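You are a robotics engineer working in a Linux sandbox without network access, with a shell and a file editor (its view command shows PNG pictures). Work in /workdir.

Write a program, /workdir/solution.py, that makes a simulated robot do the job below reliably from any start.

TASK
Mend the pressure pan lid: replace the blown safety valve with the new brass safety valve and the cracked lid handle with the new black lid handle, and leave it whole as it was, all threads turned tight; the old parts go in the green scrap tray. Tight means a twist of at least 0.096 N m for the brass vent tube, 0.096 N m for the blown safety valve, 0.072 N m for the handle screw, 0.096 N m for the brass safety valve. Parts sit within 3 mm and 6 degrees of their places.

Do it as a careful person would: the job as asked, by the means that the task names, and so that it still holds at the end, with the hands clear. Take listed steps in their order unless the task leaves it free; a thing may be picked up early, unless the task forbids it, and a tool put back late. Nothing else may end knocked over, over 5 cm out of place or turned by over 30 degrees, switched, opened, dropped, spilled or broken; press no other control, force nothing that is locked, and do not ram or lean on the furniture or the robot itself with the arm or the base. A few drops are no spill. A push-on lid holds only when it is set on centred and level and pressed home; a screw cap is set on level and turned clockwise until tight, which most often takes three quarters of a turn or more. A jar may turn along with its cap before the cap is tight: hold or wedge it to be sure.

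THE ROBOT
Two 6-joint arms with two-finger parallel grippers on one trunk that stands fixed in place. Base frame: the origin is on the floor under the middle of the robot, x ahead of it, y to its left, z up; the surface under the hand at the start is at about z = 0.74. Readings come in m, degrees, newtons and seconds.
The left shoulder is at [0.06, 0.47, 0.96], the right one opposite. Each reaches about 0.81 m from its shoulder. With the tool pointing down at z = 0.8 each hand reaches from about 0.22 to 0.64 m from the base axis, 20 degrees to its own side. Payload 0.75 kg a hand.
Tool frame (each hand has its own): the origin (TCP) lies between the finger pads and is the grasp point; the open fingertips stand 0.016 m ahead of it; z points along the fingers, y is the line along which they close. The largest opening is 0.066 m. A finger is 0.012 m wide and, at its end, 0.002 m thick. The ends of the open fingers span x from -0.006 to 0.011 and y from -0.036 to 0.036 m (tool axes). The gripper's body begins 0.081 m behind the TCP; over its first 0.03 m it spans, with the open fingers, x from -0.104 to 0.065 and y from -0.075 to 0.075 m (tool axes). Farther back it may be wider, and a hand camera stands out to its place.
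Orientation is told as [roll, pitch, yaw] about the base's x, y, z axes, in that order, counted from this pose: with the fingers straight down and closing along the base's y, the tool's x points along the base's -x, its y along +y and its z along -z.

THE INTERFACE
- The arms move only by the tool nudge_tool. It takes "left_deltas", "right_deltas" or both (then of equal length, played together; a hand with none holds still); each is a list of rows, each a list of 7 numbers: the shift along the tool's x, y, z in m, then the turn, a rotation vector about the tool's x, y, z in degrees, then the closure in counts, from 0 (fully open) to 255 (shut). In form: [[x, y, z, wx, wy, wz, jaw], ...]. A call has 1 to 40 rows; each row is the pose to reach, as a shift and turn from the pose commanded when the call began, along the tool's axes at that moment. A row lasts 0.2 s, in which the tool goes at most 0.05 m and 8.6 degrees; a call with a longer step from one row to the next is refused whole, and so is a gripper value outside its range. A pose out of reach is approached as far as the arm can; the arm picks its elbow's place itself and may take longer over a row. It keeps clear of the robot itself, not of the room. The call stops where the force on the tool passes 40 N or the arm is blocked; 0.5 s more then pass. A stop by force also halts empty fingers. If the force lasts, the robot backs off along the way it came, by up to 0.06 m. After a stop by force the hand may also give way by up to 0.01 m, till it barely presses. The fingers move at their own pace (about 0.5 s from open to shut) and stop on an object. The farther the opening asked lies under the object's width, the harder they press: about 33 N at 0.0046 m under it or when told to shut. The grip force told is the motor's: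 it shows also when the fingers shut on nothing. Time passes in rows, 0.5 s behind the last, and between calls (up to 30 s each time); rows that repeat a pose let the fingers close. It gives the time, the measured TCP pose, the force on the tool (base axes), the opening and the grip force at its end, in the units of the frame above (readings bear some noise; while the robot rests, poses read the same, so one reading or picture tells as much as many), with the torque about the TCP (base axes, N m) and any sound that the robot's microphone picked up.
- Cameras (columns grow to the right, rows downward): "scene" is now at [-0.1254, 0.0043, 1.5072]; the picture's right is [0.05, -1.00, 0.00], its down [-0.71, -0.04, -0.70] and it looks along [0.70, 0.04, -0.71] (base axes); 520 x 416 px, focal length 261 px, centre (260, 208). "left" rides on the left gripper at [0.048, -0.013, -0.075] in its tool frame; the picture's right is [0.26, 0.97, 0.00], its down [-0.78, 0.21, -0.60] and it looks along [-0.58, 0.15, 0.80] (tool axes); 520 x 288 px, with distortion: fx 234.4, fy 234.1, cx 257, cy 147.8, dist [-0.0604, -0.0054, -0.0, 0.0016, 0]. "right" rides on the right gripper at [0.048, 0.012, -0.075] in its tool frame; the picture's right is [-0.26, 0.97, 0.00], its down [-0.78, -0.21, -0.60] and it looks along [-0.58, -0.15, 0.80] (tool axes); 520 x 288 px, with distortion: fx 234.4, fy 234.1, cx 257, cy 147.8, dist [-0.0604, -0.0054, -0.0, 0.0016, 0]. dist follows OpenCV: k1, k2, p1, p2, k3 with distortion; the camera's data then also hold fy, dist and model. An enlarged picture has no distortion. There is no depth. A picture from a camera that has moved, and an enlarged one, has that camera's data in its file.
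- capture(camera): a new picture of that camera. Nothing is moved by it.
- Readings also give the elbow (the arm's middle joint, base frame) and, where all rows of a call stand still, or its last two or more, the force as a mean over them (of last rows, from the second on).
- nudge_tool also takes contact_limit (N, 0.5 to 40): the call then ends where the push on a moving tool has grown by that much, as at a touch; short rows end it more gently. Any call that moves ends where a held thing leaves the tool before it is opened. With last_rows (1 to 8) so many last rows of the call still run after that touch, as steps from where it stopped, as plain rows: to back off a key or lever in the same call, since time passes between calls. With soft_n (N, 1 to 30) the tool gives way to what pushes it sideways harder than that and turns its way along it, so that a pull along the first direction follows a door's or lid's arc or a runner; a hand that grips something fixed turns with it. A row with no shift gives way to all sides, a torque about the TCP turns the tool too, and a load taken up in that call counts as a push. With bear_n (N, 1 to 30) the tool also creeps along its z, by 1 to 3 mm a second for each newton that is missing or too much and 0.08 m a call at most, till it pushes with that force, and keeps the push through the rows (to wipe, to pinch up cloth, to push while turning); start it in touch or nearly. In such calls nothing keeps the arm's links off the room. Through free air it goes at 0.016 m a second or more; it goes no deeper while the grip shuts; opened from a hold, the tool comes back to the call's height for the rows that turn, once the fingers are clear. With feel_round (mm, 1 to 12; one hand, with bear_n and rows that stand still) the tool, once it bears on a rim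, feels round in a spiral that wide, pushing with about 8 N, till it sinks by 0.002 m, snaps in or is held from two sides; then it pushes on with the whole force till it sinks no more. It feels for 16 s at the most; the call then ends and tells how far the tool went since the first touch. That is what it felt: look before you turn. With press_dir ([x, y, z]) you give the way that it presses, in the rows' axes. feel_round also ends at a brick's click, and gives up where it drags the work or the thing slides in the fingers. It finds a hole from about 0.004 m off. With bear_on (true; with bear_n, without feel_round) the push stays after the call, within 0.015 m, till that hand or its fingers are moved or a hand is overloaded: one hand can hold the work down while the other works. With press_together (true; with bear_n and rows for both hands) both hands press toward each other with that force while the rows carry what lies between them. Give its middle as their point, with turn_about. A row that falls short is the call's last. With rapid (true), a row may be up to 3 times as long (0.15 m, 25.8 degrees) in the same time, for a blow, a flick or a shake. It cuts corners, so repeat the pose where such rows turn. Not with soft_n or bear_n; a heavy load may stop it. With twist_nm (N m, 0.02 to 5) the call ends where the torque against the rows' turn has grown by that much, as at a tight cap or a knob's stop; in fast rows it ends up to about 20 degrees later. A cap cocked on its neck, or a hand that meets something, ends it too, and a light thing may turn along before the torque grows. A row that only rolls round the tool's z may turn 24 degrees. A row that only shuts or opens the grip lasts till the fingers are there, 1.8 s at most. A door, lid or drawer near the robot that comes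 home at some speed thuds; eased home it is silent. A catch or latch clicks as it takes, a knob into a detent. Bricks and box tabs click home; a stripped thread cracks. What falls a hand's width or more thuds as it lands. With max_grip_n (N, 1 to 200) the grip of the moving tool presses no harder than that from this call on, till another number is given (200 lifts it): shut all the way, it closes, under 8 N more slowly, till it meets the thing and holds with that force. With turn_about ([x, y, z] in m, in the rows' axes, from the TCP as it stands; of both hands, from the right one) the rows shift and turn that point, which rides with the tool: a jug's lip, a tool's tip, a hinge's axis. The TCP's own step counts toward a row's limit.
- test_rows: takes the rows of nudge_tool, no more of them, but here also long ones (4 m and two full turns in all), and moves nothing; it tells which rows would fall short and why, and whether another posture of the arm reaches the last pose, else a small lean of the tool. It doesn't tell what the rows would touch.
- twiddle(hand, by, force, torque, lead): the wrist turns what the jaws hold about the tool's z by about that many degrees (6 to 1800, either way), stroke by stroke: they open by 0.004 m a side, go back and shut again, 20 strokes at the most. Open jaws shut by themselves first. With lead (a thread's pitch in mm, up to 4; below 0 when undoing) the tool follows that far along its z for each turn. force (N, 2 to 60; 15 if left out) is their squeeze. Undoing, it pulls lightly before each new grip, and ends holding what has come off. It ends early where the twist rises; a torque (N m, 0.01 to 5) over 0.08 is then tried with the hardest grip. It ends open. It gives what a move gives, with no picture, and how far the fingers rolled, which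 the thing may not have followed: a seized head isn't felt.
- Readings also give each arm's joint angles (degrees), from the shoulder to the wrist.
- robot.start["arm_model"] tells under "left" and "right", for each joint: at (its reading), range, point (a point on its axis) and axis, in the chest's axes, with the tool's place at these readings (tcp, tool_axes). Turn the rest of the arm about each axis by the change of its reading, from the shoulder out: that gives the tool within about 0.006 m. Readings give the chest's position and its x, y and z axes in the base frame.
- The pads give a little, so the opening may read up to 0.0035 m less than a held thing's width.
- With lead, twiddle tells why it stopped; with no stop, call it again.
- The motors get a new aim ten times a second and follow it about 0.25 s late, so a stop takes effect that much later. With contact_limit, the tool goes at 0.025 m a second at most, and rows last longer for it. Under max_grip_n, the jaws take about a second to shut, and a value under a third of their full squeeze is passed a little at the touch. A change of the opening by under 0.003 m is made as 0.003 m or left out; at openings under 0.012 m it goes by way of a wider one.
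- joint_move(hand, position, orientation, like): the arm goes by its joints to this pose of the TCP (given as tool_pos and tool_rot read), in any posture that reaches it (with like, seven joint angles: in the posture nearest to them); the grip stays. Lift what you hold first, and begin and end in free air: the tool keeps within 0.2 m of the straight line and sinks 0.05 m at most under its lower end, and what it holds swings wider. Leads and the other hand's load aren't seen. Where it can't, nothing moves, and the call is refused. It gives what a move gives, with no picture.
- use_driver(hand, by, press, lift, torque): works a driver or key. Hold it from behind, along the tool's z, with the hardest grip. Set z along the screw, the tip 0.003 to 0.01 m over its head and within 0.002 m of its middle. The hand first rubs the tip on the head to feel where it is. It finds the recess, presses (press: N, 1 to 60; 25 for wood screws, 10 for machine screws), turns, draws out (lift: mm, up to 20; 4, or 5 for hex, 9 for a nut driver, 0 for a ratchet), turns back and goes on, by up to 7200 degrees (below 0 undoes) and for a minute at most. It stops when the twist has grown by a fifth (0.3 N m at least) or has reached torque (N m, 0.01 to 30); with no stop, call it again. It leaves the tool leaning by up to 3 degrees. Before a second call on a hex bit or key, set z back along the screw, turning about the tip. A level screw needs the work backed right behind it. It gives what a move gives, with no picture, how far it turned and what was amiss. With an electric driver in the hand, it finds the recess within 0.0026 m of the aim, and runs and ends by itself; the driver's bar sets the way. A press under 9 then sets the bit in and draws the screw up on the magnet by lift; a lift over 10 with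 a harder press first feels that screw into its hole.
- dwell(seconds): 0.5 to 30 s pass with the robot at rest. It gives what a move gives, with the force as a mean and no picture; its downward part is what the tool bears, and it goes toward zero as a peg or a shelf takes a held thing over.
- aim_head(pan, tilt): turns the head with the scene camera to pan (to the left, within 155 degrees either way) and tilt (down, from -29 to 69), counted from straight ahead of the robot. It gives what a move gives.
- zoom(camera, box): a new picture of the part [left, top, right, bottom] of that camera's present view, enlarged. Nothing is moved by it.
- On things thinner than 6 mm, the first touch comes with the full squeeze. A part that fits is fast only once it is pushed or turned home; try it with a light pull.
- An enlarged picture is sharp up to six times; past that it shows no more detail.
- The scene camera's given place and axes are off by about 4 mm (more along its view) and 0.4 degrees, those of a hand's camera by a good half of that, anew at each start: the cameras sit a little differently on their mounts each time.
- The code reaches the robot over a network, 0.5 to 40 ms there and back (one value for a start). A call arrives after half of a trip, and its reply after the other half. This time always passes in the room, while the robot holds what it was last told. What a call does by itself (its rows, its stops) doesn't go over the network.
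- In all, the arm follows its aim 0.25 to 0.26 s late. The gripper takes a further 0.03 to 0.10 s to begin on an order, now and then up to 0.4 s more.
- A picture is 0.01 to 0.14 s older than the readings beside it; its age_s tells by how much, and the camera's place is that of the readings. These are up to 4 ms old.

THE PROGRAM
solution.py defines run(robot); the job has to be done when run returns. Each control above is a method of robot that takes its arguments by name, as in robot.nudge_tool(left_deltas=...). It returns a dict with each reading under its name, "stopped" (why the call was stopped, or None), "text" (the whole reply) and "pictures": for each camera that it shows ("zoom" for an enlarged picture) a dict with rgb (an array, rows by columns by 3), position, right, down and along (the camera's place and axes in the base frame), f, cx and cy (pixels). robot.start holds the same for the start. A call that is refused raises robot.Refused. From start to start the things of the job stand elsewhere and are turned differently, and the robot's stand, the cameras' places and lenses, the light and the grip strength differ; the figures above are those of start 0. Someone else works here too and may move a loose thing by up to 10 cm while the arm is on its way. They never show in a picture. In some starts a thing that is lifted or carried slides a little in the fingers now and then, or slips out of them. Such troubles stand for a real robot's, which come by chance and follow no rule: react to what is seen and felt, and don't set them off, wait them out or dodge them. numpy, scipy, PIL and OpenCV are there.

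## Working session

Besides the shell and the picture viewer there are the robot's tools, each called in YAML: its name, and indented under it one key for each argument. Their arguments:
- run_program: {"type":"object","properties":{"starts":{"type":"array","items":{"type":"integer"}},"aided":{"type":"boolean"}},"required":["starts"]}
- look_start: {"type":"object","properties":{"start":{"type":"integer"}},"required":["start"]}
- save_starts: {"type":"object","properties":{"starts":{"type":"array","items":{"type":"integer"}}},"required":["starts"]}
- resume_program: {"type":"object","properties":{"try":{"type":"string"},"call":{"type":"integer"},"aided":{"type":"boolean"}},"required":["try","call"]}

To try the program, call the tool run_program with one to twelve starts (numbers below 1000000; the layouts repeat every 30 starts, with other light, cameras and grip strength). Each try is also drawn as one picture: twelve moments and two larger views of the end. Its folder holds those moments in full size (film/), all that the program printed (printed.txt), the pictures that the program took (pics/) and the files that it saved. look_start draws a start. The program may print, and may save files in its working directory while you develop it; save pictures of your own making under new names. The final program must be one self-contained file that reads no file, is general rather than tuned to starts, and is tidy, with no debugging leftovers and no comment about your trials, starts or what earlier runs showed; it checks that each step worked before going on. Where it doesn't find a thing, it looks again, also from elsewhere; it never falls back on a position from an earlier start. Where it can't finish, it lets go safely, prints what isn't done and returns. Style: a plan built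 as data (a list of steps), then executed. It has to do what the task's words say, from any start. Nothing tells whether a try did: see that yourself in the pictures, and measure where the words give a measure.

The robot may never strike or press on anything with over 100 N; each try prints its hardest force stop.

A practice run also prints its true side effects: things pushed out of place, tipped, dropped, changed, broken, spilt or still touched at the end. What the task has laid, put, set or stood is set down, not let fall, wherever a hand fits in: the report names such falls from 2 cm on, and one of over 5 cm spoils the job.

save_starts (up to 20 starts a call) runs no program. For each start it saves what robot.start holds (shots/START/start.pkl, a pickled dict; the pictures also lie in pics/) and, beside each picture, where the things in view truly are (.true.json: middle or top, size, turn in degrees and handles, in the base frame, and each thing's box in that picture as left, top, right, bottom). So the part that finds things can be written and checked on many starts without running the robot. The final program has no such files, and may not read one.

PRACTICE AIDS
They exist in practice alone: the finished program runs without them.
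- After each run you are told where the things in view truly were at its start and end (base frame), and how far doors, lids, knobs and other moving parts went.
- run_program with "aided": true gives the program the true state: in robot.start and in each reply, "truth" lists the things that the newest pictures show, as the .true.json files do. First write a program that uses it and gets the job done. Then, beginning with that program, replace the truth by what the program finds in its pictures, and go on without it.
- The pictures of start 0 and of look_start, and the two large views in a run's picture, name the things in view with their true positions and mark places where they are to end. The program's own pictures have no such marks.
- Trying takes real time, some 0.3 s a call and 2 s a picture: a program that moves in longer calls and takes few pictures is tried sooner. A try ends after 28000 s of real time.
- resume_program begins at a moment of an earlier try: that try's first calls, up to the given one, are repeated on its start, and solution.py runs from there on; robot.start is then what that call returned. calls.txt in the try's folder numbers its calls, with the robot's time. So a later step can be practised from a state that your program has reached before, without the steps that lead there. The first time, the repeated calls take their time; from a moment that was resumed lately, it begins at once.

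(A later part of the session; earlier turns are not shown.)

```bash
cd /workdir; cat src/90_plan.py; cat src/70_handling.py
```

```text
# ---------------------------------------------------------------- the plan

Step = namedtuple("Step", "text skill part details", defaults=(None, ()))
PLAN = [
    Step("find the things", Job.survey),
    Step("pull the lid within reach", Job.pull_in),
    Step("undo the outer screw", Job.undo, "outer screw"),
    Step("undo the inner screw", Job.undo, "inner screw"),
    Step("stand the inner screw in the rack", Job.shelve, "inner screw"),
    Step("stand the outer screw in the rack", Job.shelve, "outer screw"),
    Step("lay the guard in the repair tray", Job.store, "guard", ("left", "repair tray")),
    Step("lay the cracked handle in the scrap tray", Job.store, "cracked handle", ("right", "scrap tray")),
    Step("undo the blown valve", Job.undo, "blown valve"),
    Step("put the blown valve in the scrap tray", Job.store, "blown valve", ("right", "scrap tray")),
    Step("stand the new valve in its hole", Job.insert, "new valve"),
    Step("screw the new valve in", Job.run_down, "new valve"),
    Step("tighten the new valve", Job.tighten, "new valve"),
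    Step("put the new handle on", Job.mount, "new handle"),
    Step("put the guard on", Job.mount, "guard"),
    Step("stand the inner screw in its hole", Job.insert, "inner screw"),
    Step("stand the outer screw in its hole", Job.insert, "outer screw"),
    Step("start the outer screw on its thread", Job.run_down, "outer screw", (750,)),
    Step("screw the inner screw in", Job.run_down, "inner screw"),
    Step("tighten the inner screw", Job.tighten, "inner screw"),
    Step("screw the outer screw in", Job.run_down, "outer screw"),
    Step("tighten the outer screw", Job.tighten, "outer screw"),
    Step("slide the lid back", Job.put_back),
]
TRIES = 6


def execute(job, plan):
    """Work through the steps, each with several tries. Gives those that are left."""
    left, setbacks, shaken = list(plan), Counter(), False
    while left and setbacks[left[0].text] < TRIES:
        step = left[0]
        try:
            if shaken:
                job.recover()
            step.skill(job, *([job.things[step.part]] if step.part else []), *step.details)
            left, shaken = left[1:], False
        except Exception as trouble:
            print(f"Setback in '{step.text}': {trouble}")
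            setbacks[step.text] += 1
            shaken = True
    return left


def leave(job):
    """Let go of everything and take the hands away."""
    with suppress(Exception):
        job.empty_hands()
    for arm in job.arms:
        with suppress(Exception):
            job.park(arm)


def run(robot):
    job = Job(robot)
    left = execute(job, PLAN)
    leave(job)
    print("Not done: " + "; ".join(step.text for step in left) if left else "The lid is mended.")


# ---------------------------------------------------------------- picking up and putting down

Choice = namedtuple("Choice", "cost grip opening seat")
Leg = namedtuple("Leg", "cost arm spot choice")
NO_WAY, HOPELESS, REGRIP = Choice(np.inf, None, None, None), 30.0, 6.0
SPIRAL = [(0, 0, 0)] * 4 + [(0.8 * MM * np.cos(a), 0.8 * MM * np.sin(a), 0) for a in np.arange(5) * 4 * np.pi / 5]


def leaning(up):
    """What it costs to lean the hand so far that the base's z lies along `up` in the tool's axes."""
    lean, sideways = np.degrees(np.arccos(np.clip(-up[..., 2], -1, 1))), np.degrees(np.arcsin(np.clip(up[..., 1], -1, 1)))
    return np.where(lean < 56, (lean / 22) ** 2 + (sideways / 9) ** 2, np.inf)


def crowding(arm, tool, width, solids, own):
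    """What it costs to come down there, close or open the fingers on a thing and go up, and the opening to use."""
    best, shut = (np.inf, None), carry(tool, hand_points(width + 2.5 * MM))

    def room(points):
        if clearance(solids + own, points, MM, SWAY) < 0.2 * MM:
            return 0.0
        return min(clearance(solids, points + height * MM * UP, 6 * MM, SWAY) for height in (4, 11, 20, 35))

    least = room(shut)
    strain = np.inf if least < MM else max(arm.strain(tool), arm.strain(shift(0, 0, 0.05) @ tool) - 3)
    for side, extra in ((7 * MM, 0.0), (3 * MM, 1.0)):
        opening = max(width + 2 * side, 0.014)
        if strain + extra < best[0]:
            spare = min(room(carry(tool, hand_points(opening))), least)
            if spare > MM:
                best = min(best, (strain + extra + ((6 * MM - spare) / (2.5 * MM)) ** 2, opening), key=lambda b: b[0])
    return best


class Fitting:
    """A held thing on the way to its seat, from which heights are counted. `error` is how far the camera
    misjudges the thing's place in the fingers."""

    def __init__(self, arm, thing, spot, seat):
        self.arm, self.thing, self.spot, self.seat = arm, thing, spot, seat
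        self.error = np.zeros(3)

    @property
    def foot(self):
        return carry(self.thing.seat, self.thing.kind.foot) - self.error

    @property
    def height(self):
        return self.arm.height(self.foot) - self.point(0.0)[2]

    def point(self, height):
        return carry(self.spot.place(self.seat), self.thing.kind.foot) + height * UP

    def tool(self, height):
        return shift(0, 0, height) @ self.spot.place(self.seat) @ inv(self.thing.seat) @ pose(self.error)

    def holes(self):
        """How far aside the hole of each plate lies."""
        offs = [carry(plate.place, self.seat[:3, 3]) - self.spot.place(self.seat)[:3, 3] for plate in self.spot.plates]
        return np.array(offs or [np.zeros(3)]) * (1, 1, 0)

    def aim(self, height, aside=(0, 0, 0), within=0.35 * MM):
        self.arm.line_up(pose(aside) @ self.tool(height), self.foot, sinking=True, within=within)

    def sink(self, height, spare=0.0):
        return self.arm.sink(self.point(height)[2], self.foot, spare)

    def plumb(self, height):
        self.arm.plumb(self.point(height)[2], self.foot)

    def lift(self, height):
        for _ in range(3):
            if self.height < height - MM:
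                self.plumb(height)

    def learn(self):
        """The thing stands on the hole's rim: what it seems higher or lower is an error along the line of sight."""
        ray, off = unit(self.foot - self.arm.mount[:3, 3]), self.height - self.spot.depth
        if (-1.0 if self.spot.plates else -2.5) * MM < off < 2.5 * MM:
            self.error = self.error + 0.5 * off * ray / (self.arm.place[2, :3] @ ray)


class Hands(Finder):
    """Takes things from wherever they lie to wherever they are to go."""

    def choose(self, arm, thing, place, spot, memo=None):
        """The grip that suits best both to take a thing at a place and to put it at a spot."""
        memo, grips = {} if memo is None else memo, thing.kind.grips
        if "solids" not in memo:
            memo["solids"] = self.solids(thing), [part for part in self.whole(thing)[1] if part.blocks]
        solids, model = memo["solids"]

        def crowded(where, grip):
            key = arm, ((where @ grip.tool).round(4) + 0.0).tobytes(), grip.width
            if key not in memo:
                memo[key] = crowding(arm, where @ grip.tool, grip.width, solids, moved(model, where))
            return memo[key]

        places = np.array([place] + [spot.place(seat) for seat in spot.seats])
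        leans = leaning(places[:, 2, :3] @ np.array([grip.tool[:3, :3] for grip in grips]))
        costs = np.array([[grip.cost] for grip in grips]) + leans[:, :1] + spot.fuss * leans[:, 1:]
        best = Choice(HOPELESS, None, None, None)
        for index, k in zip(*np.unravel_index(np.argsort(costs, axis=None), costs.shape)):
            if costs[index, k] > best.cost - 0.3:
                break
            cost, opening = crowded(place, grips[index])
            if costs[index, k] + cost < best.cost - 0.3:
                cost += costs[index, k] + crowded(places[k + 1], grips[index])[0]
                best = min(best, Choice(cost, grips[index], opening, spot.seats[k]), key=cost_of)
        return best if best.grip else NO_WAY

    def choose_seat(self, arm, thing, spot):
        """The seat of a spot that suits best for a thing as it is held."""
        solids, options = self.solids(), []
        for seat in spot.seats:
            tool = spot.place(seat) @ inv(thing.seat)
            if leaning(tool[2, :3]) < HOPELESS:
                cost, opening = crowding(arm, shift(0, 0, 1.5 * MM + spot.depth / 4) @ tool, arm.opening + 1.5 * MM, solids, [])
                options.append(Choice(cost + spot.fuss * leaning(tool[2, :3]) + gap(arm.place, tool)[1] / 180, None, opening, seat))
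        return min((choice for choice in options if choice.cost < HOPELESS), key=cost_of, default=NO_WAY)

    def approach(self, arm, thing, tool, opening, slacks=AT_REST):
        """Bring the open fingers round a thing, looking on the way. `tool` gives their newest goal."""
        top = carry(thing.place, thing.kind.points)
        top = top[np.linalg.norm((top - carry(tool(), TIP))[:, :2], axis=1) < 0.03, 2].max()
        over = top - carry(tool(), TIP)[2] + 6 * MM
        self.travel(arm, shift(0, 0, over + 0.025) @ tool(), opening)
        self.examine(arm, thing, slacks=slacks)
        arm.move(shift(0, 0, over + 2 * MM) @ tool(), pace=0.008)
        for _ in range(3):
            arm.settle(shift(0, 0, over) @ tool())
            self.examine(arm, thing, slacks=slacks)
            if np.linalg.norm(arm.miss(tool(), TIP)[:2]) < 2.5 * MM:
                break
        self.descend(arm, tool())

    def descend(self, arm, goal):
        level = carry(goal, TIP)[2]
        if arm.height() > level + 3 * MM:
            arm.line_up(goal, within=0.7 * MM)
            arm.plumb(level + 2 * MM)
        arm.line_up(goal, sinking=True)
        arm.sink(level)

    def seize(self, arm, thing, choice):
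        self.approach(arm, thing, lambda: thing.place @ choice.grip.tool, choice.opening)
        if not -6 * MM < arm.grip(0.0) - choice.grip.width < 3 * MM or arm.opening < 0.5 * MM:
            thing.misses.append(carry(thing.place, thing.kind.middle))
            self.withdraw(arm, choice.opening)
            raise Lost(thing)

    def withdraw(self, arm, opening):
        arm.grip(opening)
        arm.plumb(arm.height() + 0.018)

    def grasp(self, arm, thing, choice):
        """Close the fingers on a part, which they draw to their middle."""
        self.seize(arm, thing, choice)
        line, thing.hints = arm.place[:3, 1], [(thing.holder, thing.seat)]
        off = carry(arm.place, (0, 0, 0.01)) - carry(thing.place @ choice.grip.tool, (0, 0, 0.01))
        thing.put(arm, pose(line * (line @ off)) @ thing.place)

    def take(self, arm, thing, choice):
        holder = thing.holder
        self.grasp(arm, thing, choice)
        start = arm.place
        if holder is self.lid and thing.post:
            arm.plumb(arm.height() + 9 * MM)
            if self.lid_follows(arm, start):
                arm.plumb(carry(start, TIP)[2] + MM)
                arm.bear()
                thing.holder, thing.seat = thing.hints[0]
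                thing.wound, holder.stray = max(thing.wound, 0.0) + 200, UNSURE
                self.withdraw(arm, choice.opening)
                raise Trouble(f"the {thing.name} is not free yet")
        thing.wound = 0.0
        if holder:
            holder.stray = NUDGED
        arm.plumb(carry(start, TIP)[2] + 0.024)
        self.check_hold(arm, thing)

    def lid_follows(self, arm, start):
        """Whether the lid has come up with a part that was gripped at `start`, and hangs from it."""
        lid, point = self.lid, carry(start, TIP)
        views, (riders, model) = arm.views(point, 0.10), self.whole(lid)
        others, about = self.hiders(arm, point, lid, *riders), carry(inv(lid.place), point)
        rise = carry(arm.place, TIP) - point
        tipped = lid.place @ twist(np.r_[0, 0, 0, 0, -np.degrees(rise[2] / (about[0] + 0.098)), 0], about)
        still, lifted = (find(views, model, place, doubts(1.2 * MM, 1.0), about, others) for place in (lid.place, pose(rise) @ tipped))
        return lifted.score > max(still.score + 0.05, FAIR) and (carry(lifted.place, about) - point)[2] > 0.6 * rise[2]

    def check_hold(self, arm, thing, views=None):
        """See how a thing sits in the fingers."""
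        if arm.opening < 0.5 * MM:
            raise Trouble(f"the {thing.name} has slipped out of the fingers")
        slacks = BY_ITS_HEAD if thing.kind is SCREWS else IN_HAND
        if not self.refit(arm, views or arm.views(thing.focus, thing.kind.spans[-1]), thing, slacks):
            raise Trouble(f"the {thing.name} has shifted in the fingers")

    def lookout(self, arm, thing, above, target):
        """A pose near `above` from which a held thing hides little of its target."""
        marks = target + MM * np.array([(x, y, 0.5) for x in range(-16, 17, 8) for y in range(-16, 17, 8)])
        points, solids, options = self.outline(arm), self.solids(), []
        ahead, aside = np.cross(above[:3, 1], -UP), above[:3, 1] * (1, 1, 0)
        for x, y in product((0, -0.022), (0, -0.035, 0.035)):
            tool = pose(x * ahead + y * aside) @ above
            arm.lens.camera = tool @ arm.mount
            shown = arm.lens.inside(arm.lens.project(marks), 12) & ~hidden(
                arm.lens.eye, marks, [(hand(arm.opening), tool), (thing.kind.model, tool @ thing.seat)], MM)
            if clearance(solids, carry(tool, points), 0.01) > 8 * MM:
                options.append((shown.mean() - np.hypot(x, y) * 4 - 0.05 * arm.strain(tool), tool))
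        return max(options, key=lambda option: option[0], default=(0, above))[1]

    def compare(self, arm, thing, base, target):
        """See a held thing and the place where it is to go in the same pictures."""
        views = arm.views(carry(thing.place, thing.kind.foot), *thing.kind.spans)
        self.sight(arm, views, base, target)
        self.check_hold(arm, thing, views[::-1])

    def put(self, arm, thing, spot, choice):
        """Set a held thing down, or into its hole, and let go."""
        way, base, depth = Fitting(arm, thing, spot, choice.seat), spot.holder, spot.depth
        thing.hints = [(base, choice.seat)] + thing.hints[-1:]
        self.travel(arm, self.lookout(arm, thing, way.tool(depth + 0.035), way.point(depth)))
        if base and not self.sight(arm, arm.views(way.point(depth), 0.16, 0.06), base, way.point(depth)):
            raise Lost(base)
        self.check_hold(arm, thing)
        self.travel(arm, way.tool(depth + 0.022))
        arm.move(way.tool(depth + 7 * MM), pace=0.006)
        if depth:
            self.plug(way)
        else:
            self.hover(way, looks=3 * (base is self.lid))
            way.aim(0.0, within=MM)
            way.sink(-0.7 * MM)
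            if base is self.lid:
                self.trim(arm, thing)
        off = way.point(0.0) - carry(thing.place, thing.kind.foot)
        self.release(arm, thing, base, off if depth else off * UP, choice.opening)

    def hover(self, way, looks=3):
        """Bring a held thing close over its place."""
        arm, height = way.arm, way.spot.depth + 3.5 * MM
        arm.settle(way.tool(height), way.foot)
        for _ in range(looks):
            self.compare(arm, way.thing, way.spot.holder, way.point(way.spot.depth))
            if np.abs(arm.miss(way.tool(height), way.foot) / ([2 * MM] * 3 + [2.5] * 3)).max() < 1:
                return
            arm.settle(way.tool(height), way.foot)

    def plug(self, way):
        """Peck at a hole till a held thing is in it. Give up where something else is in the way or shifts."""
        depth, start = way.spot.depth, way.point(0.0)
        for nudge in SPIRAL:
            self.hover(way)
            holes = way.holes()
            if np.linalg.norm(holes[0] - holes[-1]) > 2.2 * MM or np.linalg.norm(way.point(0.0) - start) > 0.014:
                break
            if self.peck(way, holes.mean(0) + nudge):
                return self.find_stud(way) if way.spot.plates else None
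            if way.height > depth + 3.5 * MM:
                break
            way.lift(depth + 4 * MM)
            if way.spot.plates:
                self.examine(way.arm, way.spot.plates[-1])
        raise Trouble(f"the {way.thing.name} does not go into its place")

    def peck(self, way, aside):
        """Try once to lower a held thing into its hole, or through the plates. Tells whether that worked."""
        depth = way.spot.depth
        way.aim(depth - (MM if way.spot.plates else 0), aside)
        if way.sink(depth - 3.2 * MM) > 1.6 * MM:
            self.compare(way.arm, way.thing, way.spot.holder, way.point(depth))
            way.learn()
            return False
        if way.spot.plates:
            way.aim(depth - 4.5 * MM, way.holes()[0])
            return way.sink(depth - 5.7 * MM) < 2 * MM
        if depth > 5.2 * MM:
            way.plumb(MM)
        return way.sink(0.0, spare=MM) < max(2 * MM, depth / 3)

    def find_stud(self, way):
        """Under the plates, peck on till a screw's tip has dropped into its stud."""
        way.plumb(STUD_THREAD + 1.5 * MM)
        for count, nudge in enumerate(SPIRAL[2:8]):
            if count:
                way.lift(STUD_THREAD + 2.5 * MM)
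            way.aim(STUD_THREAD, nudge)
            if way.sink(-0.5 * MM) < 1.7 * MM:
                return

    def release(self, arm, thing, base, off, opening):
        """Let go of a thing, which then lies `off` from where it was held, and see that it does."""
        arm.bear(2)
        thing.put(base, pose(off) @ thing.place)
        self.withdraw(arm, opening)
        if base:
            base.stray = NUDGED
        self.examine(arm, thing)

    def trim(self, arm, thing):
        """Slide a held part that rests on the lid till it is seen to be in its place."""
        for _ in range(4):
            arm.bear()
            self.compare(arm, thing, self.lid, carry(self.lid.place, thing.kind.foot))
            goal, foot = self.lid.place @ inv(thing.seat), carry(thing.seat, thing.kind.foot)
            if np.abs(arm.miss(goal, foot)[[0, 1, 5]] / (0.6 * MM, 0.6 * MM, 1.2)).max() < 1:
                return
            arm.line_up(goal, foot)

    def straighten(self, arm, thing):
        """Push a part that lies askew on the lid into its place."""
        choice = self.choose(arm, thing, thing.place, Spot(self.lid, [np.eye(4)]))
        if choice is NO_WAY:
            raise Trouble(f"the fingers have no room at the {thing.name}")
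        self.grasp(arm, thing, choice)
        self.trim(arm, thing)
        self.release(arm, thing, self.lid, np.zeros(3), choice.opening)

    def set_down(self, arm, thing):
        """Free a hand: where the thing lies best, or else on the table just as it is held."""
        arm.bear()
        with suppress(Trouble):
            arm.plumb(arm.height() + 0.012)
            self.check_hold(arm, thing)
            stops = self.stopovers(thing, [arm], Spot(self.lid, [np.eye(4)]))
            legs = [Leg(choice.cost + REGRIP * (not stop.depth), arm, stop, choice)
                    for stop in stops for choice in [self.choose_seat(arm, thing, stop)] if choice is not NO_WAY]
            for leg in sorted(legs, key=cost_of)[:2]:
                with suppress(Trouble):
                    if thing.holder is arm:
                        self.put(arm, thing, leg.spot, leg.choice)
        if thing.holder is arm and arm.grip(0.0) > 0.5 * MM:
            with suppress(Trouble):
                way = carry(self.free_seats(thing, None, thing.kind.rests[0], [arm], [0], 0.07)[0] - thing.place, thing.kind.middle)
                self.travel(arm, shift(*way[:2], TABLE + 0.025 - carry(arm.place, self.outline(arm))[:, 2].min()) @ arm.place)
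            for level in np.arange(arm.height(), TABLE + 2 * MM, -4 * MM):
                if arm.sink(level) > 3.5 * MM:
                    break
            arm.bear()
            arm.grip(arm.opening + 0.012)
        if thing.holder is arm:
            thing.put(None, thing.place)
            thing.lost = True

    def stopovers(self, thing, arms, spot):
        """Spots to take a new grip at, first those where a thing lies most nearly as it has to end."""
        wanted, kind = spot.place(spot.seats[0])[2, :3], thing.kind
        stops = [self.rack(thing)] if kind.thread and spot.holder is self.lid else []
        for rest in sorted(kind.rests + kind.slants, key=lambda rest: angle_between(rest[2, :3], wanted)):
            headings = (0, 30) if kind.thread and abs(rest[2, 2]) > 0.99 else range(0, 360, 45)
            seats = self.free_seats(thing, None, rest, arms, headings, 0.07, 3 if kind.thread else 6)
            stops += [Spot(None, [seat @ spin(angle) for angle in kind.spins]) for seat in seats]
        return stops

    def rack(self, thing):
        """The first hole of the rack that is free and takes a screw or valve."""
        holes = RACK_HOLES[2:] if thing.kind is VALVES else RACK_HOLES[1::-1]
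        others = [other.focus for other in self.known(thing)
                  if other.kind.thread and other.holder not in self.arms]
        x = max((x * MM for x, _ in holes),
                key=lambda x: min([0.012] + [np.linalg.norm(carry(self.tray.place, (x, 0, 0.02)) - p) for p in others]))
        depth = min(-thing.kind.foot[2], (RACK_TOP - 4) * MM)
        height = RACK_TOP * MM - depth - thing.kind.foot[2]
        return Spot(self.tray, [flat(x, 0, height, heading) for heading in range(0, 360, 30)], depth)

    def next_leg(self, thing, arm, spot):
        """Which hand takes a thing where next, on the easiest way to a spot that `arm` is to put it at."""
        memo = {}

        def first_leg(stop, onward):
            if thing.holder in self.arms:
                choices = {thing.holder: self.choose_seat(thing.holder, thing, stop)}
            else:
                choices = {one: self.choose(one, thing, thing.place, stop, memo) for one in self.arms if one.distance(thing.focus) < 0.72}
            return min([Leg(choice.cost + onward, one, stop, choice) for one, choice in choices.items() if one is arm or stop is not spot],
                       key=cost_of, default=Leg(np.inf, arm, stop, NO_WAY))

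        best, goals = first_leg(spot, 0.0), {spot: 0.0}
        stops = self.stopovers(thing, {arm, self.nearest_arm(thing.focus)}, spot) if best.cost > 1.5 * REGRIP else []
        for legs in (1, 2, 3):
            reached = {}
            for stop in stops:
                if best.cost < (2 * legs - 0.5) * REGRIP:
                    return best
                onward = REGRIP + min([self.choose(arm, thing, stop.place(stop.seats[0]), goal, memo).cost + rest
                                       for goal, rest in goals.items()], default=np.inf)
                if onward < best.cost:
                    best = min(best, first_leg(stop, onward), key=cost_of)
                    reached[stop] = onward
            goals = dict(sorted(reached.items(), key=lambda item: item[1])[:8])
            stops = [stop for stop in stops if stop not in reached]
        if best.cost == np.inf and thing.holder in self.arms:
            best = min((first_leg(stop, 0.0) for stop in self.stopovers(thing, [thing.holder], spot)), key=cost_of)
        if best.cost == np.inf:
            raise Trouble(f"no hand finds a way to take the {thing.name} there")
        return best

    def bring(self, thing, arm, spot):
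        """Take a thing to a spot, with stops to turn it or to change hands where that is needed."""
        for _ in range(5):
            leg = None
            if thing.holder not in self.arms:
                viewer = self.nearest_arm(thing.focus, arm)
                if gap(viewer.place, pose(thing.focus))[0] > 0.06 or thing.viewer is not viewer:
                    self.visit(viewer, thing)
                leg = self.next_leg(thing, arm, spot)
                if leg.arm is not viewer:
                    self.visit(leg.arm, thing)
                self.take(leg.arm, thing, leg.choice)
                leg = leg._replace(choice=self.choose_seat(leg.arm, thing, leg.spot))
            if not leg or leg.choice is NO_WAY:
                leg = self.next_leg(thing, arm, spot)
            self.put(leg.arm, thing, leg.spot, leg.choice)
            if leg.spot is spot:
                return
        raise Trouble(f"the {thing.name} could not be turned the right way up")

    def drag_lid(self, goal):
        """Slide the lid along the table."""
        arm, lid = self.left, self.lid
        choice = self.choose(arm, lid, lid.place, Spot(None, [goal]))
        if choice is NO_WAY:
            raise Trouble("the lid is out of reach")
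        self.seize(arm, lid, choice)
        hold = inv(arm.place) @ lid.place
        try:
            arm.move(shift(0, 0, MM) @ goal @ inv(hold), pace=0.006, turn_pace=1.5)
            arm.bear()
        finally:
            there = arm.place @ hold
            lid.seat = pose(carry(there, lid.kind.focus) * (1, 1, 0) + TABLE * UP) @ spin(yaw_of(there)) @ pose(
                -lid.kind.focus * (1, 1, 0))
            lid.stray = (3 * MM, 3.0)
            self.withdraw(arm, choice.opening)
        self.examine(arm, lid)

    def can_slide(self, goal):
        """Whether the lid has room to slide to a place."""
        shadow = np.vstack([samples(LID[:1], 0.02), samples(HANDLE[4:5], 0.02)]) * (1, 1, 0) + 9 * MM * UP
        grip, solids, rooms = samples(HANDLE[2:4], 0.02) * (1, 1, 0) + 0.03 * UP, self.solids(self.lid), []
        for share in np.linspace(0, 1, 5):
            low, high = (carry(between(self.lid.place, goal, share), points) for points in (shadow, grip))
            rooms.append(min(self.room(low, solids).min(), self.room(high, solids).min(), self.brink(low).min()))
        return min(rooms) > min(0.018, rooms[0] - 2 * MM)
```

```bash
cd /workdir; cat src/40_arm.py; cat src/50_things.py
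```

```text
# ---------------------------------------------------------------- the arms

JOINTS = [0, 1, 3, 4, 5, 6]
LEAD_UP = np.array([0.10, 0.52, 0.32, 0.10, 0.12, 0.10])
LEAD_DOWN = np.array([0.10, 0.98, 0.30, 0.10, 0.12, 0.10])
MOST_LEAD = np.array([1.0, 2.5, 1.5, 0.6, 0.6, 0.6])
LEAD_AT_REST = (LEAD_UP - LEAD_DOWN) / 2
SOFTNESS = np.array([0.1, 0.22, 0.18, 0.0, 0.0, 0.0])
OFFSET_DOUBT = np.array([1.0, 1.0, 1.0, 2.0, 2.0, 2.0])
STICK = np.array([0.08, 0.12, 0.12, 0.10, 0.10, 0.10])
JOINT_CHOICES = [[j for j in range(6) if k >> j & 1] for k in range(1, 64)]
SHUT = 255.0
WRIST = np.array([0.0, 0.0, -0.2])


def jaw_for(opening):
    return float(np.interp(opening / MM, [0.0, 11.8, 14.0, 26.9, 45.1, 66.1], [SHUT, 210, 200, 150, 80, 0]))


class Trouble(Exception):
    """A step did not work."""


class Link:
    """Calls the robot and keeps its newest readings."""

    def __init__(self, robot):
        self.robot, self.now, self.arms = robot, robot.start, []

    def call(self, control, **arguments):
        reply = getattr(self.robot, control)(**arguments)
        if "left_tool_pos" in reply:
            self.now = reply
            for arm in self.arms:
                arm.read()
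        return reply

    def picture(self, camera):
        return self.call("capture", camera=camera)["pictures"][camera]

    def enlarged(self, camera, lens, point, span):
        """A picture that is about `span` high at a point. `lens` is the camera's whole view."""
        times = min(lens.height / (span * lens.scale(point)), 6.0)
        if times < 1.1:
            return self.picture(camera)
        half = np.array([lens.width, lens.height]) / times / 2
        middle = np.clip(lens.project(point), half, (lens.width, lens.height) - half)
        corners = [float(x) for x in (*(middle - half), *(middle + half))]
        return self.call("zoom", camera=camera, box=corners)["pictures"]["zoom"]


class Chain:
    """The kinematics of one arm, angles in degrees."""

    def __init__(self, model, chest):
        self.zero = np.array(model["at"])[JOINTS]
        self.limits = np.array(model["range"])[JOINTS]
        self.points = carry(chest, np.array(model["point"])[JOINTS])
        self.axes = unit(np.array(model["axis"])[JOINTS]) @ chest[:3, :3].T
        u, _, v = np.linalg.svd(np.array(model["tool_axes"]).T)
        self.end = chest @ pose(model["tcp"], u @ v)

    def walk(self, joints):
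        """The tool's pose, and a point on each joint's axis with its direction."""
        motion, points, axes = np.eye(4), [], []
        for point, axis, angle in zip(self.points, self.axes, joints - self.zero):
            points.append(carry(motion, point)), axes.append(motion[:3, :3] @ axis)
            rot = turn(axis * angle)
            motion = motion @ pose(point - rot @ point, rot)
        return motion @ self.end, np.array(points), np.array(axes)

    def forward(self, joints):
        return self.walk(joints)[0]

    def slopes(self, joints, point):
        """How a point that rides with the tool shifts (m) and turns (degrees) for a degree of each joint."""
        _, points, axes = self.walk(joints)
        return np.vstack([np.radians(np.cross(axes, point - points)).T, axes.T])

    def solve(self, goal, joints):
        """The joint angles nearest to the given ones that reach a pose, or None."""
        joints, weights = np.array(joints, float), np.array([300.0] * 3 + [1.0] * 3)
        for _ in range(25):
            here = self.forward(joints)
            miss = twist_of(goal @ inv(here), here[:3, 3]) * weights
            if np.abs(miss).max() < 2e-3:
                return joints
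            slopes = self.slopes(joints, here[:3, 3]) * weights[:, None]
            step = np.linalg.solve(slopes.T @ slopes + 1e-4 * np.eye(6), slopes.T @ miss)
            joints += step * min(1.0, 20 / max(np.abs(step).max(), 1e-9))
        return None


def between(a, b, share):
    return pose(a[:3, 3] + share * (b[:3, 3] - a[:3, 3]),
                turn(share * turn_of(b[:3, :3] @ a[:3, :3].T)) @ a[:3, :3])


def gap(a, b):
    """How far two poses lie apart, in m and in degrees."""
    return np.linalg.norm(a[:3, 3] - b[:3, 3]), np.linalg.norm(turn_of(a[:3, :3].T @ b[:3, :3]))


class Arm:
    """One arm with its hand and camera.

    The joints truly stand a few degrees off their readings; `offsets` is learnt from every look at a
    thing that lies level. They also stick, so `aim`, their command, is kept ahead of them."""

    def __init__(self, link, side):
        self.link, self.side = link, side
        start = link.robot.start
        chest = pose(start["chest position"], np.array(start["chest axes"], float).T)
        self.chain = Chain(start["arm_model"][side], chest)
        self.offsets, self.doubt = np.zeros(6), np.diag(OFFSET_DOUBT ** 2)
        self.learnt_at = None
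        self.jaw, self.touching, self.calibrated, self.shunned = 0.0, False, False, []
        self.read()
        self.lens = View(start["pictures"][side])
        self.mount = inv(self.told) @ self.lens.camera
        self.aim = self.joints + self.felt_lead()
        link.arms.append(self)

    def reading(self, name):
        return np.array(self.link.now[f"{self.side}_{name}"], float)

    def read(self):
        rot = Rotation.from_euler("xyz", self.reading("tool_rot"), degrees=True).as_matrix() @ DOWNWARD
        self.told = pose(self.reading("tool_pos"), rot)
        angles = self.reading("joint angles")[JOINTS]
        solved = self.chain.solve(self.told, angles)
        self.joints = angles if solved is None else solved
        self.opening = float(self.reading("opening"))
        self.force = self.reading("mean force" if f"{self.side}_mean force" in self.link.now else "wrist_force")
        self.torque = float(-self.reading("torque") @ rot[:, 2])

    def felt_lead(self):
        """How far the commands lead the joints, by the force reading. Friction shows in it only by half."""
        wrist = self.chain.walk(self.joints)[1][4]
        torques = -np.degrees(self.force @ self.chain.slopes(self.joints, wrist)[:3])
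        return SOFTNESS * torques * (1 if self.touching else 2)

    @property
    def place(self):
        return self.chain.forward(self.joints + self.offsets)

    def distance(self, points):
        """How far points lie from the shoulder, seen from above."""
        return np.linalg.norm((points - self.chain.points[0])[..., :2], axis=-1)

    def joints_for(self, goal, near):
        joints = self.chain.solve(goal, near + self.offsets)
        return None if joints is None else joints - self.offsets

    def posture(self, goal):
        """The joint angles that reach a pose with the elbow up and the wrist bent down, or None."""
        links, joints = self.chain, self.chain.zero.copy()
        if self.distance(carry(goal, WRIST)) > 0.59:
            return None
        bearings = [np.degrees(np.arctan2(*(a[:3, 3] - links.points[0])[1::-1])) for a in (links.end, goal)]
        joints[0] += (bearings[1] - bearings[0]) * np.sign(links.axes[0][2])
        here, _, axes = links.walk(joints)
        rest = goal[:3, :3] @ (align(here[:3, 2], goal[:3, 2]) @ here[:3, :3]).T
        joints[5] += turn_of(rest) @ goal[:3, 2] * np.sign(axes[5] @ here[:3, 2])
        joints = self.joints_for(goal, joints)
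        if joints is None:
            return None
        joints[5] = wrap(joints[5])
        inside = (joints > links.limits[:, 0] + 4) & (joints < links.limits[:, 1] - 4)
        return joints if inside.all() and joints[0] < 70 and joints[2] > 25 and joints[4] > 8 and abs(joints[3]) < 110 else None

    def meets_body(self, joints):
        """Asks the robot whether its own body would keep the hand from a pose, or leave it little room."""
        way = [shift(0.02, 0, 0.05) @ self.chain.forward(self.aim + share * (joints - self.aim)) for share in (0.33, 0.67, 1)]
        rows = self.rows(way + [shift(-7 * MM) @ self.chain.forward(joints)], [self.jaw] * 4)
        return "4 (" in self.link.call("test_rows", **rows)["text"]

    def strain(self, goal):
        """How awkward a pose is for the arm: 0 where it is easy, infinite out of reach or at the robot's own
        body. Poses like those in which something went wrong count as awkward."""
        joints, body = self.posture(goal), carry(goal, (0, 0, -0.07))
        if joints is None or body[0] < 0.28 and body[2] < 0.9 and (body[0] < 0.22 or self.meets_body(joints)):
            return np.inf
        mishaps = sum(distance < 0.03 and angle < 14 for distance, angle in (gap(goal, tool) for tool in self.shunned))
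        over = np.array([3 * (joints[0] - 64), 72 - joints[2], joints[2] - 140, 35 - joints[4], joints[4] - 110,
                         abs(joints[3]) - 55, abs(joints[5]) - 145])
        return float(((np.maximum(over, 0) / 12) ** 2).sum() + (joints[5] / 250) ** 2 + 2.5 * mishaps)

    # ------------------------------------------------------------ moving

    def set_jaw(self, opening):
        if opening is not None:
            self.jaw = jaw_for(opening)

    def rows(self, poses, jaws):
        """The argument of a call that leads the tool through poses, as the robot reads them."""
        steps = inv(self.chain.forward(self.aim)) @ np.array(poses)
        return {f"{self.side}_deltas": [[float(x) for x in (*step[:3, 3], *turn_of(step[:3, :3]), jaw)]
                                        for step, jaw in zip(steps, jaws)]}

    def play(self, aims, jaws=None, **options):
        """One call through the given joint commands. Gives why it was stopped, or None."""
        rows = self.rows([self.chain.forward(aim) for aim in aims], jaws or [self.jaw] * len(aims))
        stopped = self.link.call("nudge_tool", **rows, **options)["stopped"]
        lead = self.felt_lead()
        if not stopped:
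            asked = aims[-1] - self.joints
            lead = asked if self.touching else np.where(SOFTNESS > 0, (asked + lead) / 2, np.clip(asked, -LEAD_UP, LEAD_UP))
        self.aim = self.joints + np.clip(lead, -MOST_LEAD, MOST_LEAD)
        return stopped

    def run(self, aims, jaws=None):
        stopped = self.play(aims, jaws)
        if stopped:
            raise Trouble(f"the {self.side} arm stopped: {stopped}")

    def route(self, goals, pace, turn_pace):
        """Joint commands along straight lines through the goals, each joint led by what it sticks."""
        aims, here, joints, lead = [], self.place, self.joints, self.aim - self.joints
        for goal in goals:
            length, angle = gap(here, goal)
            rows = int(max(1, np.ceil(length / pace), np.ceil(angle / turn_pace)))
            for row in range(1, rows + 1):
                reached = self.joints_for(between(here, goal, row / rows), joints)
                if reached is None:
                    raise Trouble(f"a place is out of the {self.side} arm's reach")
                way = reached - joints
                lead = lead + np.minimum(np.abs(way) * rows / 0.1, 1) * (np.where(way > 0, LEAD_UP, -LEAD_DOWN) - lead)
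                aims.append(reached + lead)
                joints = reached
            here = goal
        return aims

    def move(self, *goals, opening=None, pace=0.025, turn_pace=6.0):
        self.set_jaw(opening)
        self.touching = False
        aims = self.route(goals, pace, turn_pace)
        for part in np.array_split(np.array(aims), int(np.ceil(len(aims) / 24))):
            self.run(list(part))

    def push(self, newtons):
        """What the joint commands must lead by to press straight down."""
        return -newtons * SOFTNESS * np.degrees(self.chain.slopes(self.joints, self.told[:3, 3])[2])

    def bear(self, newtons=0.0):
        """Take the strain off the joints, so that they don't creep on, and leave a push straight down."""
        self.touching = newtons > 0
        self.play([self.joints + LEAD_AT_REST + self.push(newtons)] * 3)

    def step(self, chosen, by, rows=1):
        """Turn only the chosen joints."""
        aim, way = self.joints + LEAD_AT_REST, np.zeros(6)
        aim[chosen] = self.joints[chosen] + np.where(by > 0, LEAD_UP[chosen], -LEAD_DOWN[chosen])
        way[chosen] = by
        rows = max(rows, int(np.ceil(np.abs(by).sum() / 3)))
        if rows > 30:
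            raise Trouble(f"the {self.side} hand is far from where it should be")
        self.run([aim + way * min(row / rows, 1) for row in range(rows + 2)])

    def slopes(self, point):
        return self.chain.slopes(self.joints + self.offsets, carry(self.place, point))

    def miss(self, goal, point):
        """The shift and turn, in the base frame, that would take a point of the tool to its goal."""
        return twist_of(goal @ inv(self.place), carry(self.place, point))

    def settle(self, goal, point=TIP, within=1.2 * MM):
        """Small steps, each by the joints that suit it best, till the tool is near its goal."""
        self.touching = False
        weights = np.array([1 / within] * 3 + [1.5] * 3)
        for _ in range(4):
            want, slopes = self.miss(goal, point) * weights, self.slopes(point) * weights[:, None]
            if np.abs(want).max() < 1:
                break
            options = []
            for chosen in JOINT_CHOICES:
                part = slopes[:, chosen]
                step = np.linalg.lstsq(part, want, rcond=None)[0]
                options.append((((part @ step - want) ** 2).sum() + ((part * STICK[chosen]) ** 2).sum(), chosen, step))
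            _, chosen, step = min(options, key=lambda option: option[0])
            self.step(chosen, 0.9 * step)
        if np.linalg.norm(self.miss(goal, point)[:3]) > 0.01:
            raise Trouble(f"the {self.side} hand does not get to its place")

    def line_up(self, goal, point=TIP, sinking=False, within=0.35 * MM):
        """Turn the wrist, which hardly sticks, till a point of the tool is right over its goal, or till
        `sink` would take it there."""
        self.touching = False
        weights = np.array([1 / within, 1 / within, 2.5])
        for _ in range(7):
            miss, slopes = self.miss(goal, point), self.slopes(point)
            way = slopes[:, 1] / slopes[2, 1] if sinking else np.eye(6)[2]
            miss = (miss - way * miss[2])[[0, 1, 5]] * weights
            slopes = (slopes - np.outer(way, slopes[2]))[[0, 1, 5], 3:] * weights[:, None]
            if np.abs(miss).max() < 1:
                break
            by = np.linalg.solve(slopes.T @ slopes + 0.3 * np.eye(3), slopes.T @ miss)
            useful = np.abs(by) * np.linalg.norm(slopes, axis=0) > 0.4
            if useful.any():
                self.step(np.arange(3, 6)[useful], by[useful])

    def height(self, point=TIP):
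        return carry(self.place, point)[2]

    def plumb(self, level, point=TIP):
        """Take a point straight up or down to a height, by the shoulder and the wrist alone."""
        way = level - self.height(point)
        self.touching = False
        by = np.linalg.lstsq(self.slopes(point)[:3, [1, 3, 4]], way * UP, rcond=0.05)[0]
        self.step([1, 3, 4], by, rows=1 + int(abs(way) / (3 * MM)))

    def sink(self, level, point=TIP, spare=0.0, again=True):
        """Lower a point to a height by the shoulder alone, pressing lightly on what stops it. Gives how
        far above that height it stays."""
        for extra in (0.0, spare) if again else (0.0,):
            way = level - self.height(point)
            if way < -0.3 * MM:
                self.touching = True
                self.step([1], np.array([(way - extra) / self.slopes(point)[2, 1]]), rows=1 + int(-way / (2.5 * MM)))
        return self.height(point) - level

    def grip(self, opening):
        """Move only the fingers. Gives the opening reached."""
        self.set_jaw(opening)
        self.play([self.aim] * 2)
        return self.opening

    def rolled(self, degrees):
        """The present command with the hand rolled clockwise, as seen from above."""
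        _, _, axes = self.chain.walk(self.joints)
        return self.aim + np.r_[np.zeros(5), degrees * np.sign(axes[5] @ self.told[:3, 2])]

    def roll_rows(self, start, end, jaw, pace=23.5, push=0.0):
        steps = max(1, int(np.ceil(abs(end - start) / pace)))
        return [(self.rolled(start + (end - start) * (k + 1) / steps) + push, jaw) for k in range(steps)]

    def strokes(self, starts, end):
        """For each start: roll there with open fingers, grip and roll to `end`, in degrees from the present roll.
        Ends holding. Gives why it was stopped, or None."""
        rows, angle = [], 0.0
        for start in starts:
            rows += self.roll_rows(angle, angle, self.jaw) + self.roll_rows(angle, start, self.jaw) + self.roll_rows(start, start, SHUT)
            rows += self.roll_rows(start, end, SHUT) + self.roll_rows(end, end, SHUT)
            angle = end
        return self.play(*zip(*rows))

    def roll(self, degrees, pace=23.5, **options):
        """Roll clockwise and stay. Gives why the roll was stopped, or None."""
        aims = [aim for aim, _ in self.roll_rows(0.0, degrees, self.jaw, pace)]
        return self.play(aims + aims[-1:], **options)

    # ------------------------------------------------------------ seeing

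    def views(self, point, *spans):
        """Pictures that are about so high at a point."""
        self.lens.camera = self.place @ self.mount
        return [View(self.link.enlarged(self.side, self.lens, point, span), self.lens.camera) for span in spans]

    def in_view(self):
        """The hand, as something that hides other things."""
        return hand(self.opening), self.place, 0.5 * MM

    def sight(self, views, model, place, about, strays, others, riders):
        """Fit a thing that lies level, and improve the joint offsets by it. Each of `strays` is a guess at
        how far (m, degrees) it may lie from `place`; the later ones serve where the first fits poorly."""
        doubt = np.zeros((10, 10))
        doubt[:6, :6] = self.doubt
        if self.learnt_at is not None:
            travel = np.abs(self.joints - self.learnt_at)
            doubt[:6, :6] += np.diag(0.02 ** 2 + (0.004 * travel) ** 2 + (0.002 * travel[:5].sum()) ** 2)
        slopes = np.zeros((6, 10))
        slopes[:, :6] = -self.chain.slopes(self.joints + self.offsets, carry(place, about))
        slopes[:3, 6:9], slopes[5, 9] = np.eye(3), 1.0
        slopes = np.kron(np.eye(2), place[:3, :3].T) @ slopes
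        priors = [doubt + np.diag([0.0] * 6 + [far, far, 0.4 * MM, turned]) ** 2 for far, turned in strays]
        spreads = [slopes @ prior @ slopes.T + doubts(0.2 * MM, 0.1) for prior in priors]
        seen, which = find_any(views, model, place, spreads, about, others, riders)
        if seen.score < FAIR:
            return seen
        gain = priors[which] @ slopes.T @ np.linalg.inv(spreads[which])
        change = gain @ twist_of(inv(place) @ seen.place, about)
        self.doubt = (priors[which] - gain @ (spreads[which] - seen.doubt) @ gain.T)[:6, :6]
        before = self.place
        self.offsets, self.learnt_at = self.offsets + change[:6], self.joints
        for view in views:
            view.camera = self.place @ self.mount
        found = self.place @ inv(before) @ seen.place
        level = spin(yaw_of(found))
        return seen._replace(place=pose(carry(found, about) - carry(level, about)) @ level)

    def calibrate(self):
        """Find how the camera sits on its mount, from how it sees the fingers."""
        about, groups = np.array([0.003, 0, 0.016]), []
        for opening in (0.014, 0.05):
            self.grip(opening)
            tips = [about] if opening < 0.02 else [about + (0, side * self.opening / 2, 0) for side in (-1, 1)]
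            views = [self.views(carry(self.place, tip - (0, 0, 0.006)), 0.034)[0] for tip in tips]
            for view in views:
                view.camera, view.model = self.mount, fingers(self.opening)
            groups += views
        tries = [fit(groups, None, place, doubts(3 * MM, 0.25), self.mount[:3, 3], expected=np.eye(4), start=3 * MM)
                 for _, place in seek(groups[0], groups[0].model, [np.eye(4)], 7 * MM, about, grain=0.3 * MM)]
        best = fit(groups, None, max(tries, key=score_of).place, doubts(15 * MM, 0.25), self.mount[:3, 3],
                   expected=np.eye(4), start=0.6 * MM)
        if best.score < FAIR:
            raise Trouble(f"the {self.side} camera does not show the fingers clearly")
        self.mount, self.calibrated = inv(best.place) @ self.mount, True


# ---------------------------------------------------------------- what is known of the things

Grip = namedtuple("Grip", "tool width cost")
Thread = namedtuple("Thread", "pitch length period width opening leeway press twist")
Post = namedtuple("Post", "seat tool half rest")


def grips(pinches, pads):
    """All ways to hold a thing, each as the tool's pose in the thing's frame. A pinch is a point, the line
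    to close along, the width there and a cost; a pad is where that point lies on the fingers, and a cost."""
    for point, line, width, cost in pinches:
        for y in (unit(line), -unit(line)):
            for angle in np.arange(0, 360, 7.5):
                x = turn(y * angle) @ unit(np.cross(y, UP + (1e-6, 0, 0)))
                rot = np.array([x, y, np.cross(x, y)]).T
                for across, deep, extra in pads:
                    tool = pose(np.array(point) * MM - rot @ (TIP + (across * MM, 0, -deep * MM)), rot)
                    yield Grip(tool, width * MM, cost + extra)


def round_about(point, angles, width, cost=0.0):
    return [(point, turn((0, 0, angle))[:, 0], width, cost) for angle in angles]


class Kind:
    """One sort of thing: where to look at it (`focus`, in pictures so high), the point that goes first into
    its seat (`foot`), how to hold it, which of its sides can lie down, and from what slant it rocks onto the first."""

    def __init__(self, model, focus, spans, foot=(0, 0, 0), pinches=(), pads=(), downs=(), thread=None, slants=()):
        self.model, self.spans, self.thread = model, spans, thread
        self.focus, self.foot = np.array(focus) * MM, np.array(foot) * MM
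        self.grips = list(grips(pinches, pads))
        self.spins = range(0, 360, thread.period or 30) if thread else [0]
        corners = np.vstack([part.points for part in model])
        self.size = np.ptp(corners, axis=0).max()
        self.points = samples(model, self.size / 16)
        self.body = np.vstack([part.middle + 0.6 * (samples([part], self.size / 5) - part.middle)
                               for part in model if part.blocks])
        faces, self.middle = ConvexHull(corners).equations[:, :3], (corners.min(0) + corners.max(0)) / 2

        def lying(tilt):
            return shift(*-carry(tilt, self.middle)[:2], -carry(tilt, corners)[:, 2].min()) @ tilt

        self.rests = [lying(pose(rot=align(faces[(faces @ unit(down)).argmax()], -UP))) for down in downs]
        self.slants = [lying(pose(rot=turn((slant, 0, 0))) @ self.rests[0]) for slant in slants]
        self.leans = [lying(pose(rot=turn((0, tilt, 0))) @ spin(angle)) for tilt in (0, 22, 45, 65, 90, 115, 135, 158)
                      for angle in range(0, thread.period or 1, 30)] if thread else self.rests

    def turned(self, postures):
        """Postures in all the headings, some degrees apart, in which they look different."""
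        def period(posture):
            return self.thread.period or 1 if self.thread and abs(posture[2, 2]) > 0.99 else 360
        return [spin(heading) @ posture for posture in postures for heading in range(0, period(posture), 15 if self.size < 0.1 else 5)]


X, Y = np.eye(3)[:2]
SCREWS = Kind(SCREW, (0, 0, -4), (0.10, 0.036), (0, 0, -18), round_about((0, 0, 1.5), range(0, 180, 30), 9.0),
              [(2.8, 4, 0), (5, 3.5, 0.8), (2.8, 2.2, 0.8), (5, 2, 1.4)], [(1, 0, -0.1), UP],
              Thread(0.8 * MM, 4.8 * MM, None, 9 * MM, 0.013, 1.2 * MM, 6, 0.13))
VALVES = Kind(VALVE, (0, 0, 3), (0.10, 0.04), (0, 0, -7),
              round_about((0, 0, 5.5), (30, 90, 150), 17.9) + round_about((0, 0, 5.5), (0, 60, 120), 20.7, 2.0),
              [(2, 6, 0), (4, 4, 0.4), (5, 2.5, 1.0)], [-UP, (0.866, 0.5, 0), UP], Thread(1.3 * MM, 4.0 * MM, 60, 18 * MM, 0.028, 1.6 * MM, 14, 0.2))
GUARDS = Kind(GUARD, (105, 0, 54), (0.11, 0.055), (98, 0, 50),
              [((122, 0, 63), Y, 33.6, 0), ((100, 0, 51), Y, 26, 3), ((88, 0, 51), UP, 2, 3), ((122, 0, 64), X, 2, 3)],
              [(2.5, 6, 0), (4, 3, 1)], [-UP, X, Y, -Y, (-0.41, 0, 0.91)])
HANDLES = Kind(HANDLE, (112, 0, 48), (0.2, 0.075), (98, 0, 36),
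               [((x, 0, z), line, width, cost) for x, z, cost in ((112, 44, 0), (140, 41, 0.3), (175, 41, 0.5))
                for line, width in ((Y, 30), (UP, 16))] + [((240.5, 0, 8), X, 15.3, 3)],
               [(3, 5.5, 0), (4, 3, 1)], [(-0.2, 0, -1), Y, -Y, UP], slants=(-14, 14))
LIDS = Kind(LID, (85, 0, 45), (0.2, 0.06), pinches=[((95, 0, 40), Y, 30, 0)], pads=[(3, 10, 0), (3, 3, 1)])
TRAYS = Kind(TRAY, (-50, 0, 19), (0.2, 0.06))
SCRAPS = Kind(SCRAP, (0, 0, 15), (0.3,))
DRIVERS = Kind(DRIVER, (-50, 0, 15), (0.2,))


STEEL = (-0.5, 0.5), (-0.1, 0.3), (28, 256)
BRASS = (0.4, 1.6), (0.15, 0.7), (25, 256)
SOOTY = (-0.3, 0.6), (-0.1, 0.35), (0, 80)
BLACK = (-0.6, 0.35), (-0.1, 0.3), (0, 80)
FADED = (-0.2, 0.5), (-0.1, 0.25), (25, 140)


def work_pose(x, z, lean=0.0):
    return shift(x * MM, 0, z * MM) @ pose(rot=turn((0, -lean, 0)) @ DOWNWARD) @ shift(0, 0, -TIP[2])


INNER = Post(shift(86 * MM, 0, 52 * MM), work_pose(87.2, 52.4), 19, 0)
OUTER = Post(shift(110 * MM, 0, 52 * MM), work_pose(110.2, 53.6, 8), 19, 4)
VENT = Post(shift(46 * MM, 0, 36.4 * MM), work_pose(47, 39.3), 30, 0)


class Thing:
    """A thing and its `seat` on its `holder`: a tray, the lid, an arm or, without one, the table."""

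    def __init__(self, name, kind, tint=None, holder=None, seat=None, post=None, seen=True):
        self.name, self.kind, self.tint, self.holder, self.seat, self.post = name, kind, tint, holder, seat, post
        self.seen, self.lost, self.tries = seen, False, 0
        self.viewer, self.stray, self.face, self.hints, self.misses = None, None, None, [], []
        self.wound = self.full if post and holder else 0.0

    @property
    def full(self):
        """The degrees that take a screw or valve from the start of its thread to its seat; `wound` counts them."""
        return 360 * self.kind.thread.length / self.kind.thread.pitch

    @property
    def rise(self):
        return self.seat[2, 3] - self.post.seat[2, 3]

    @property
    def place(self):
        return self.seat if self.holder is None else self.holder.place @ self.seat

    @property
    def focus(self):
        return carry(self.place, self.kind.focus)

    def put(self, holder, place):
        self.holder, self.seat = holder, place if holder is None else inv(holder.place) @ place


class Spot:
    """Where a thing is to go: any of some seats on a holder, `depth` deep in a hole, which may lead through
    some loose `plates`. A hole wants an upright hand."""

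    def __init__(self, holder, seats, depth=0.0, plates=()):
        self.holder, self.seats, self.depth, self.plates = holder, seats, depth, plates
        self.fuss = 3.2 if depth else 1.0

    def place(self, seat):
        return seat if self.holder is None else self.holder.place @ seat


class Lost(Trouble):
    """A thing is not where it was thought to be."""

    def __init__(self, thing):
        super().__init__(f"the {thing.name} is not where it was")
        thing.lost, thing.hints = True, [(thing.holder, thing.seat)]
```

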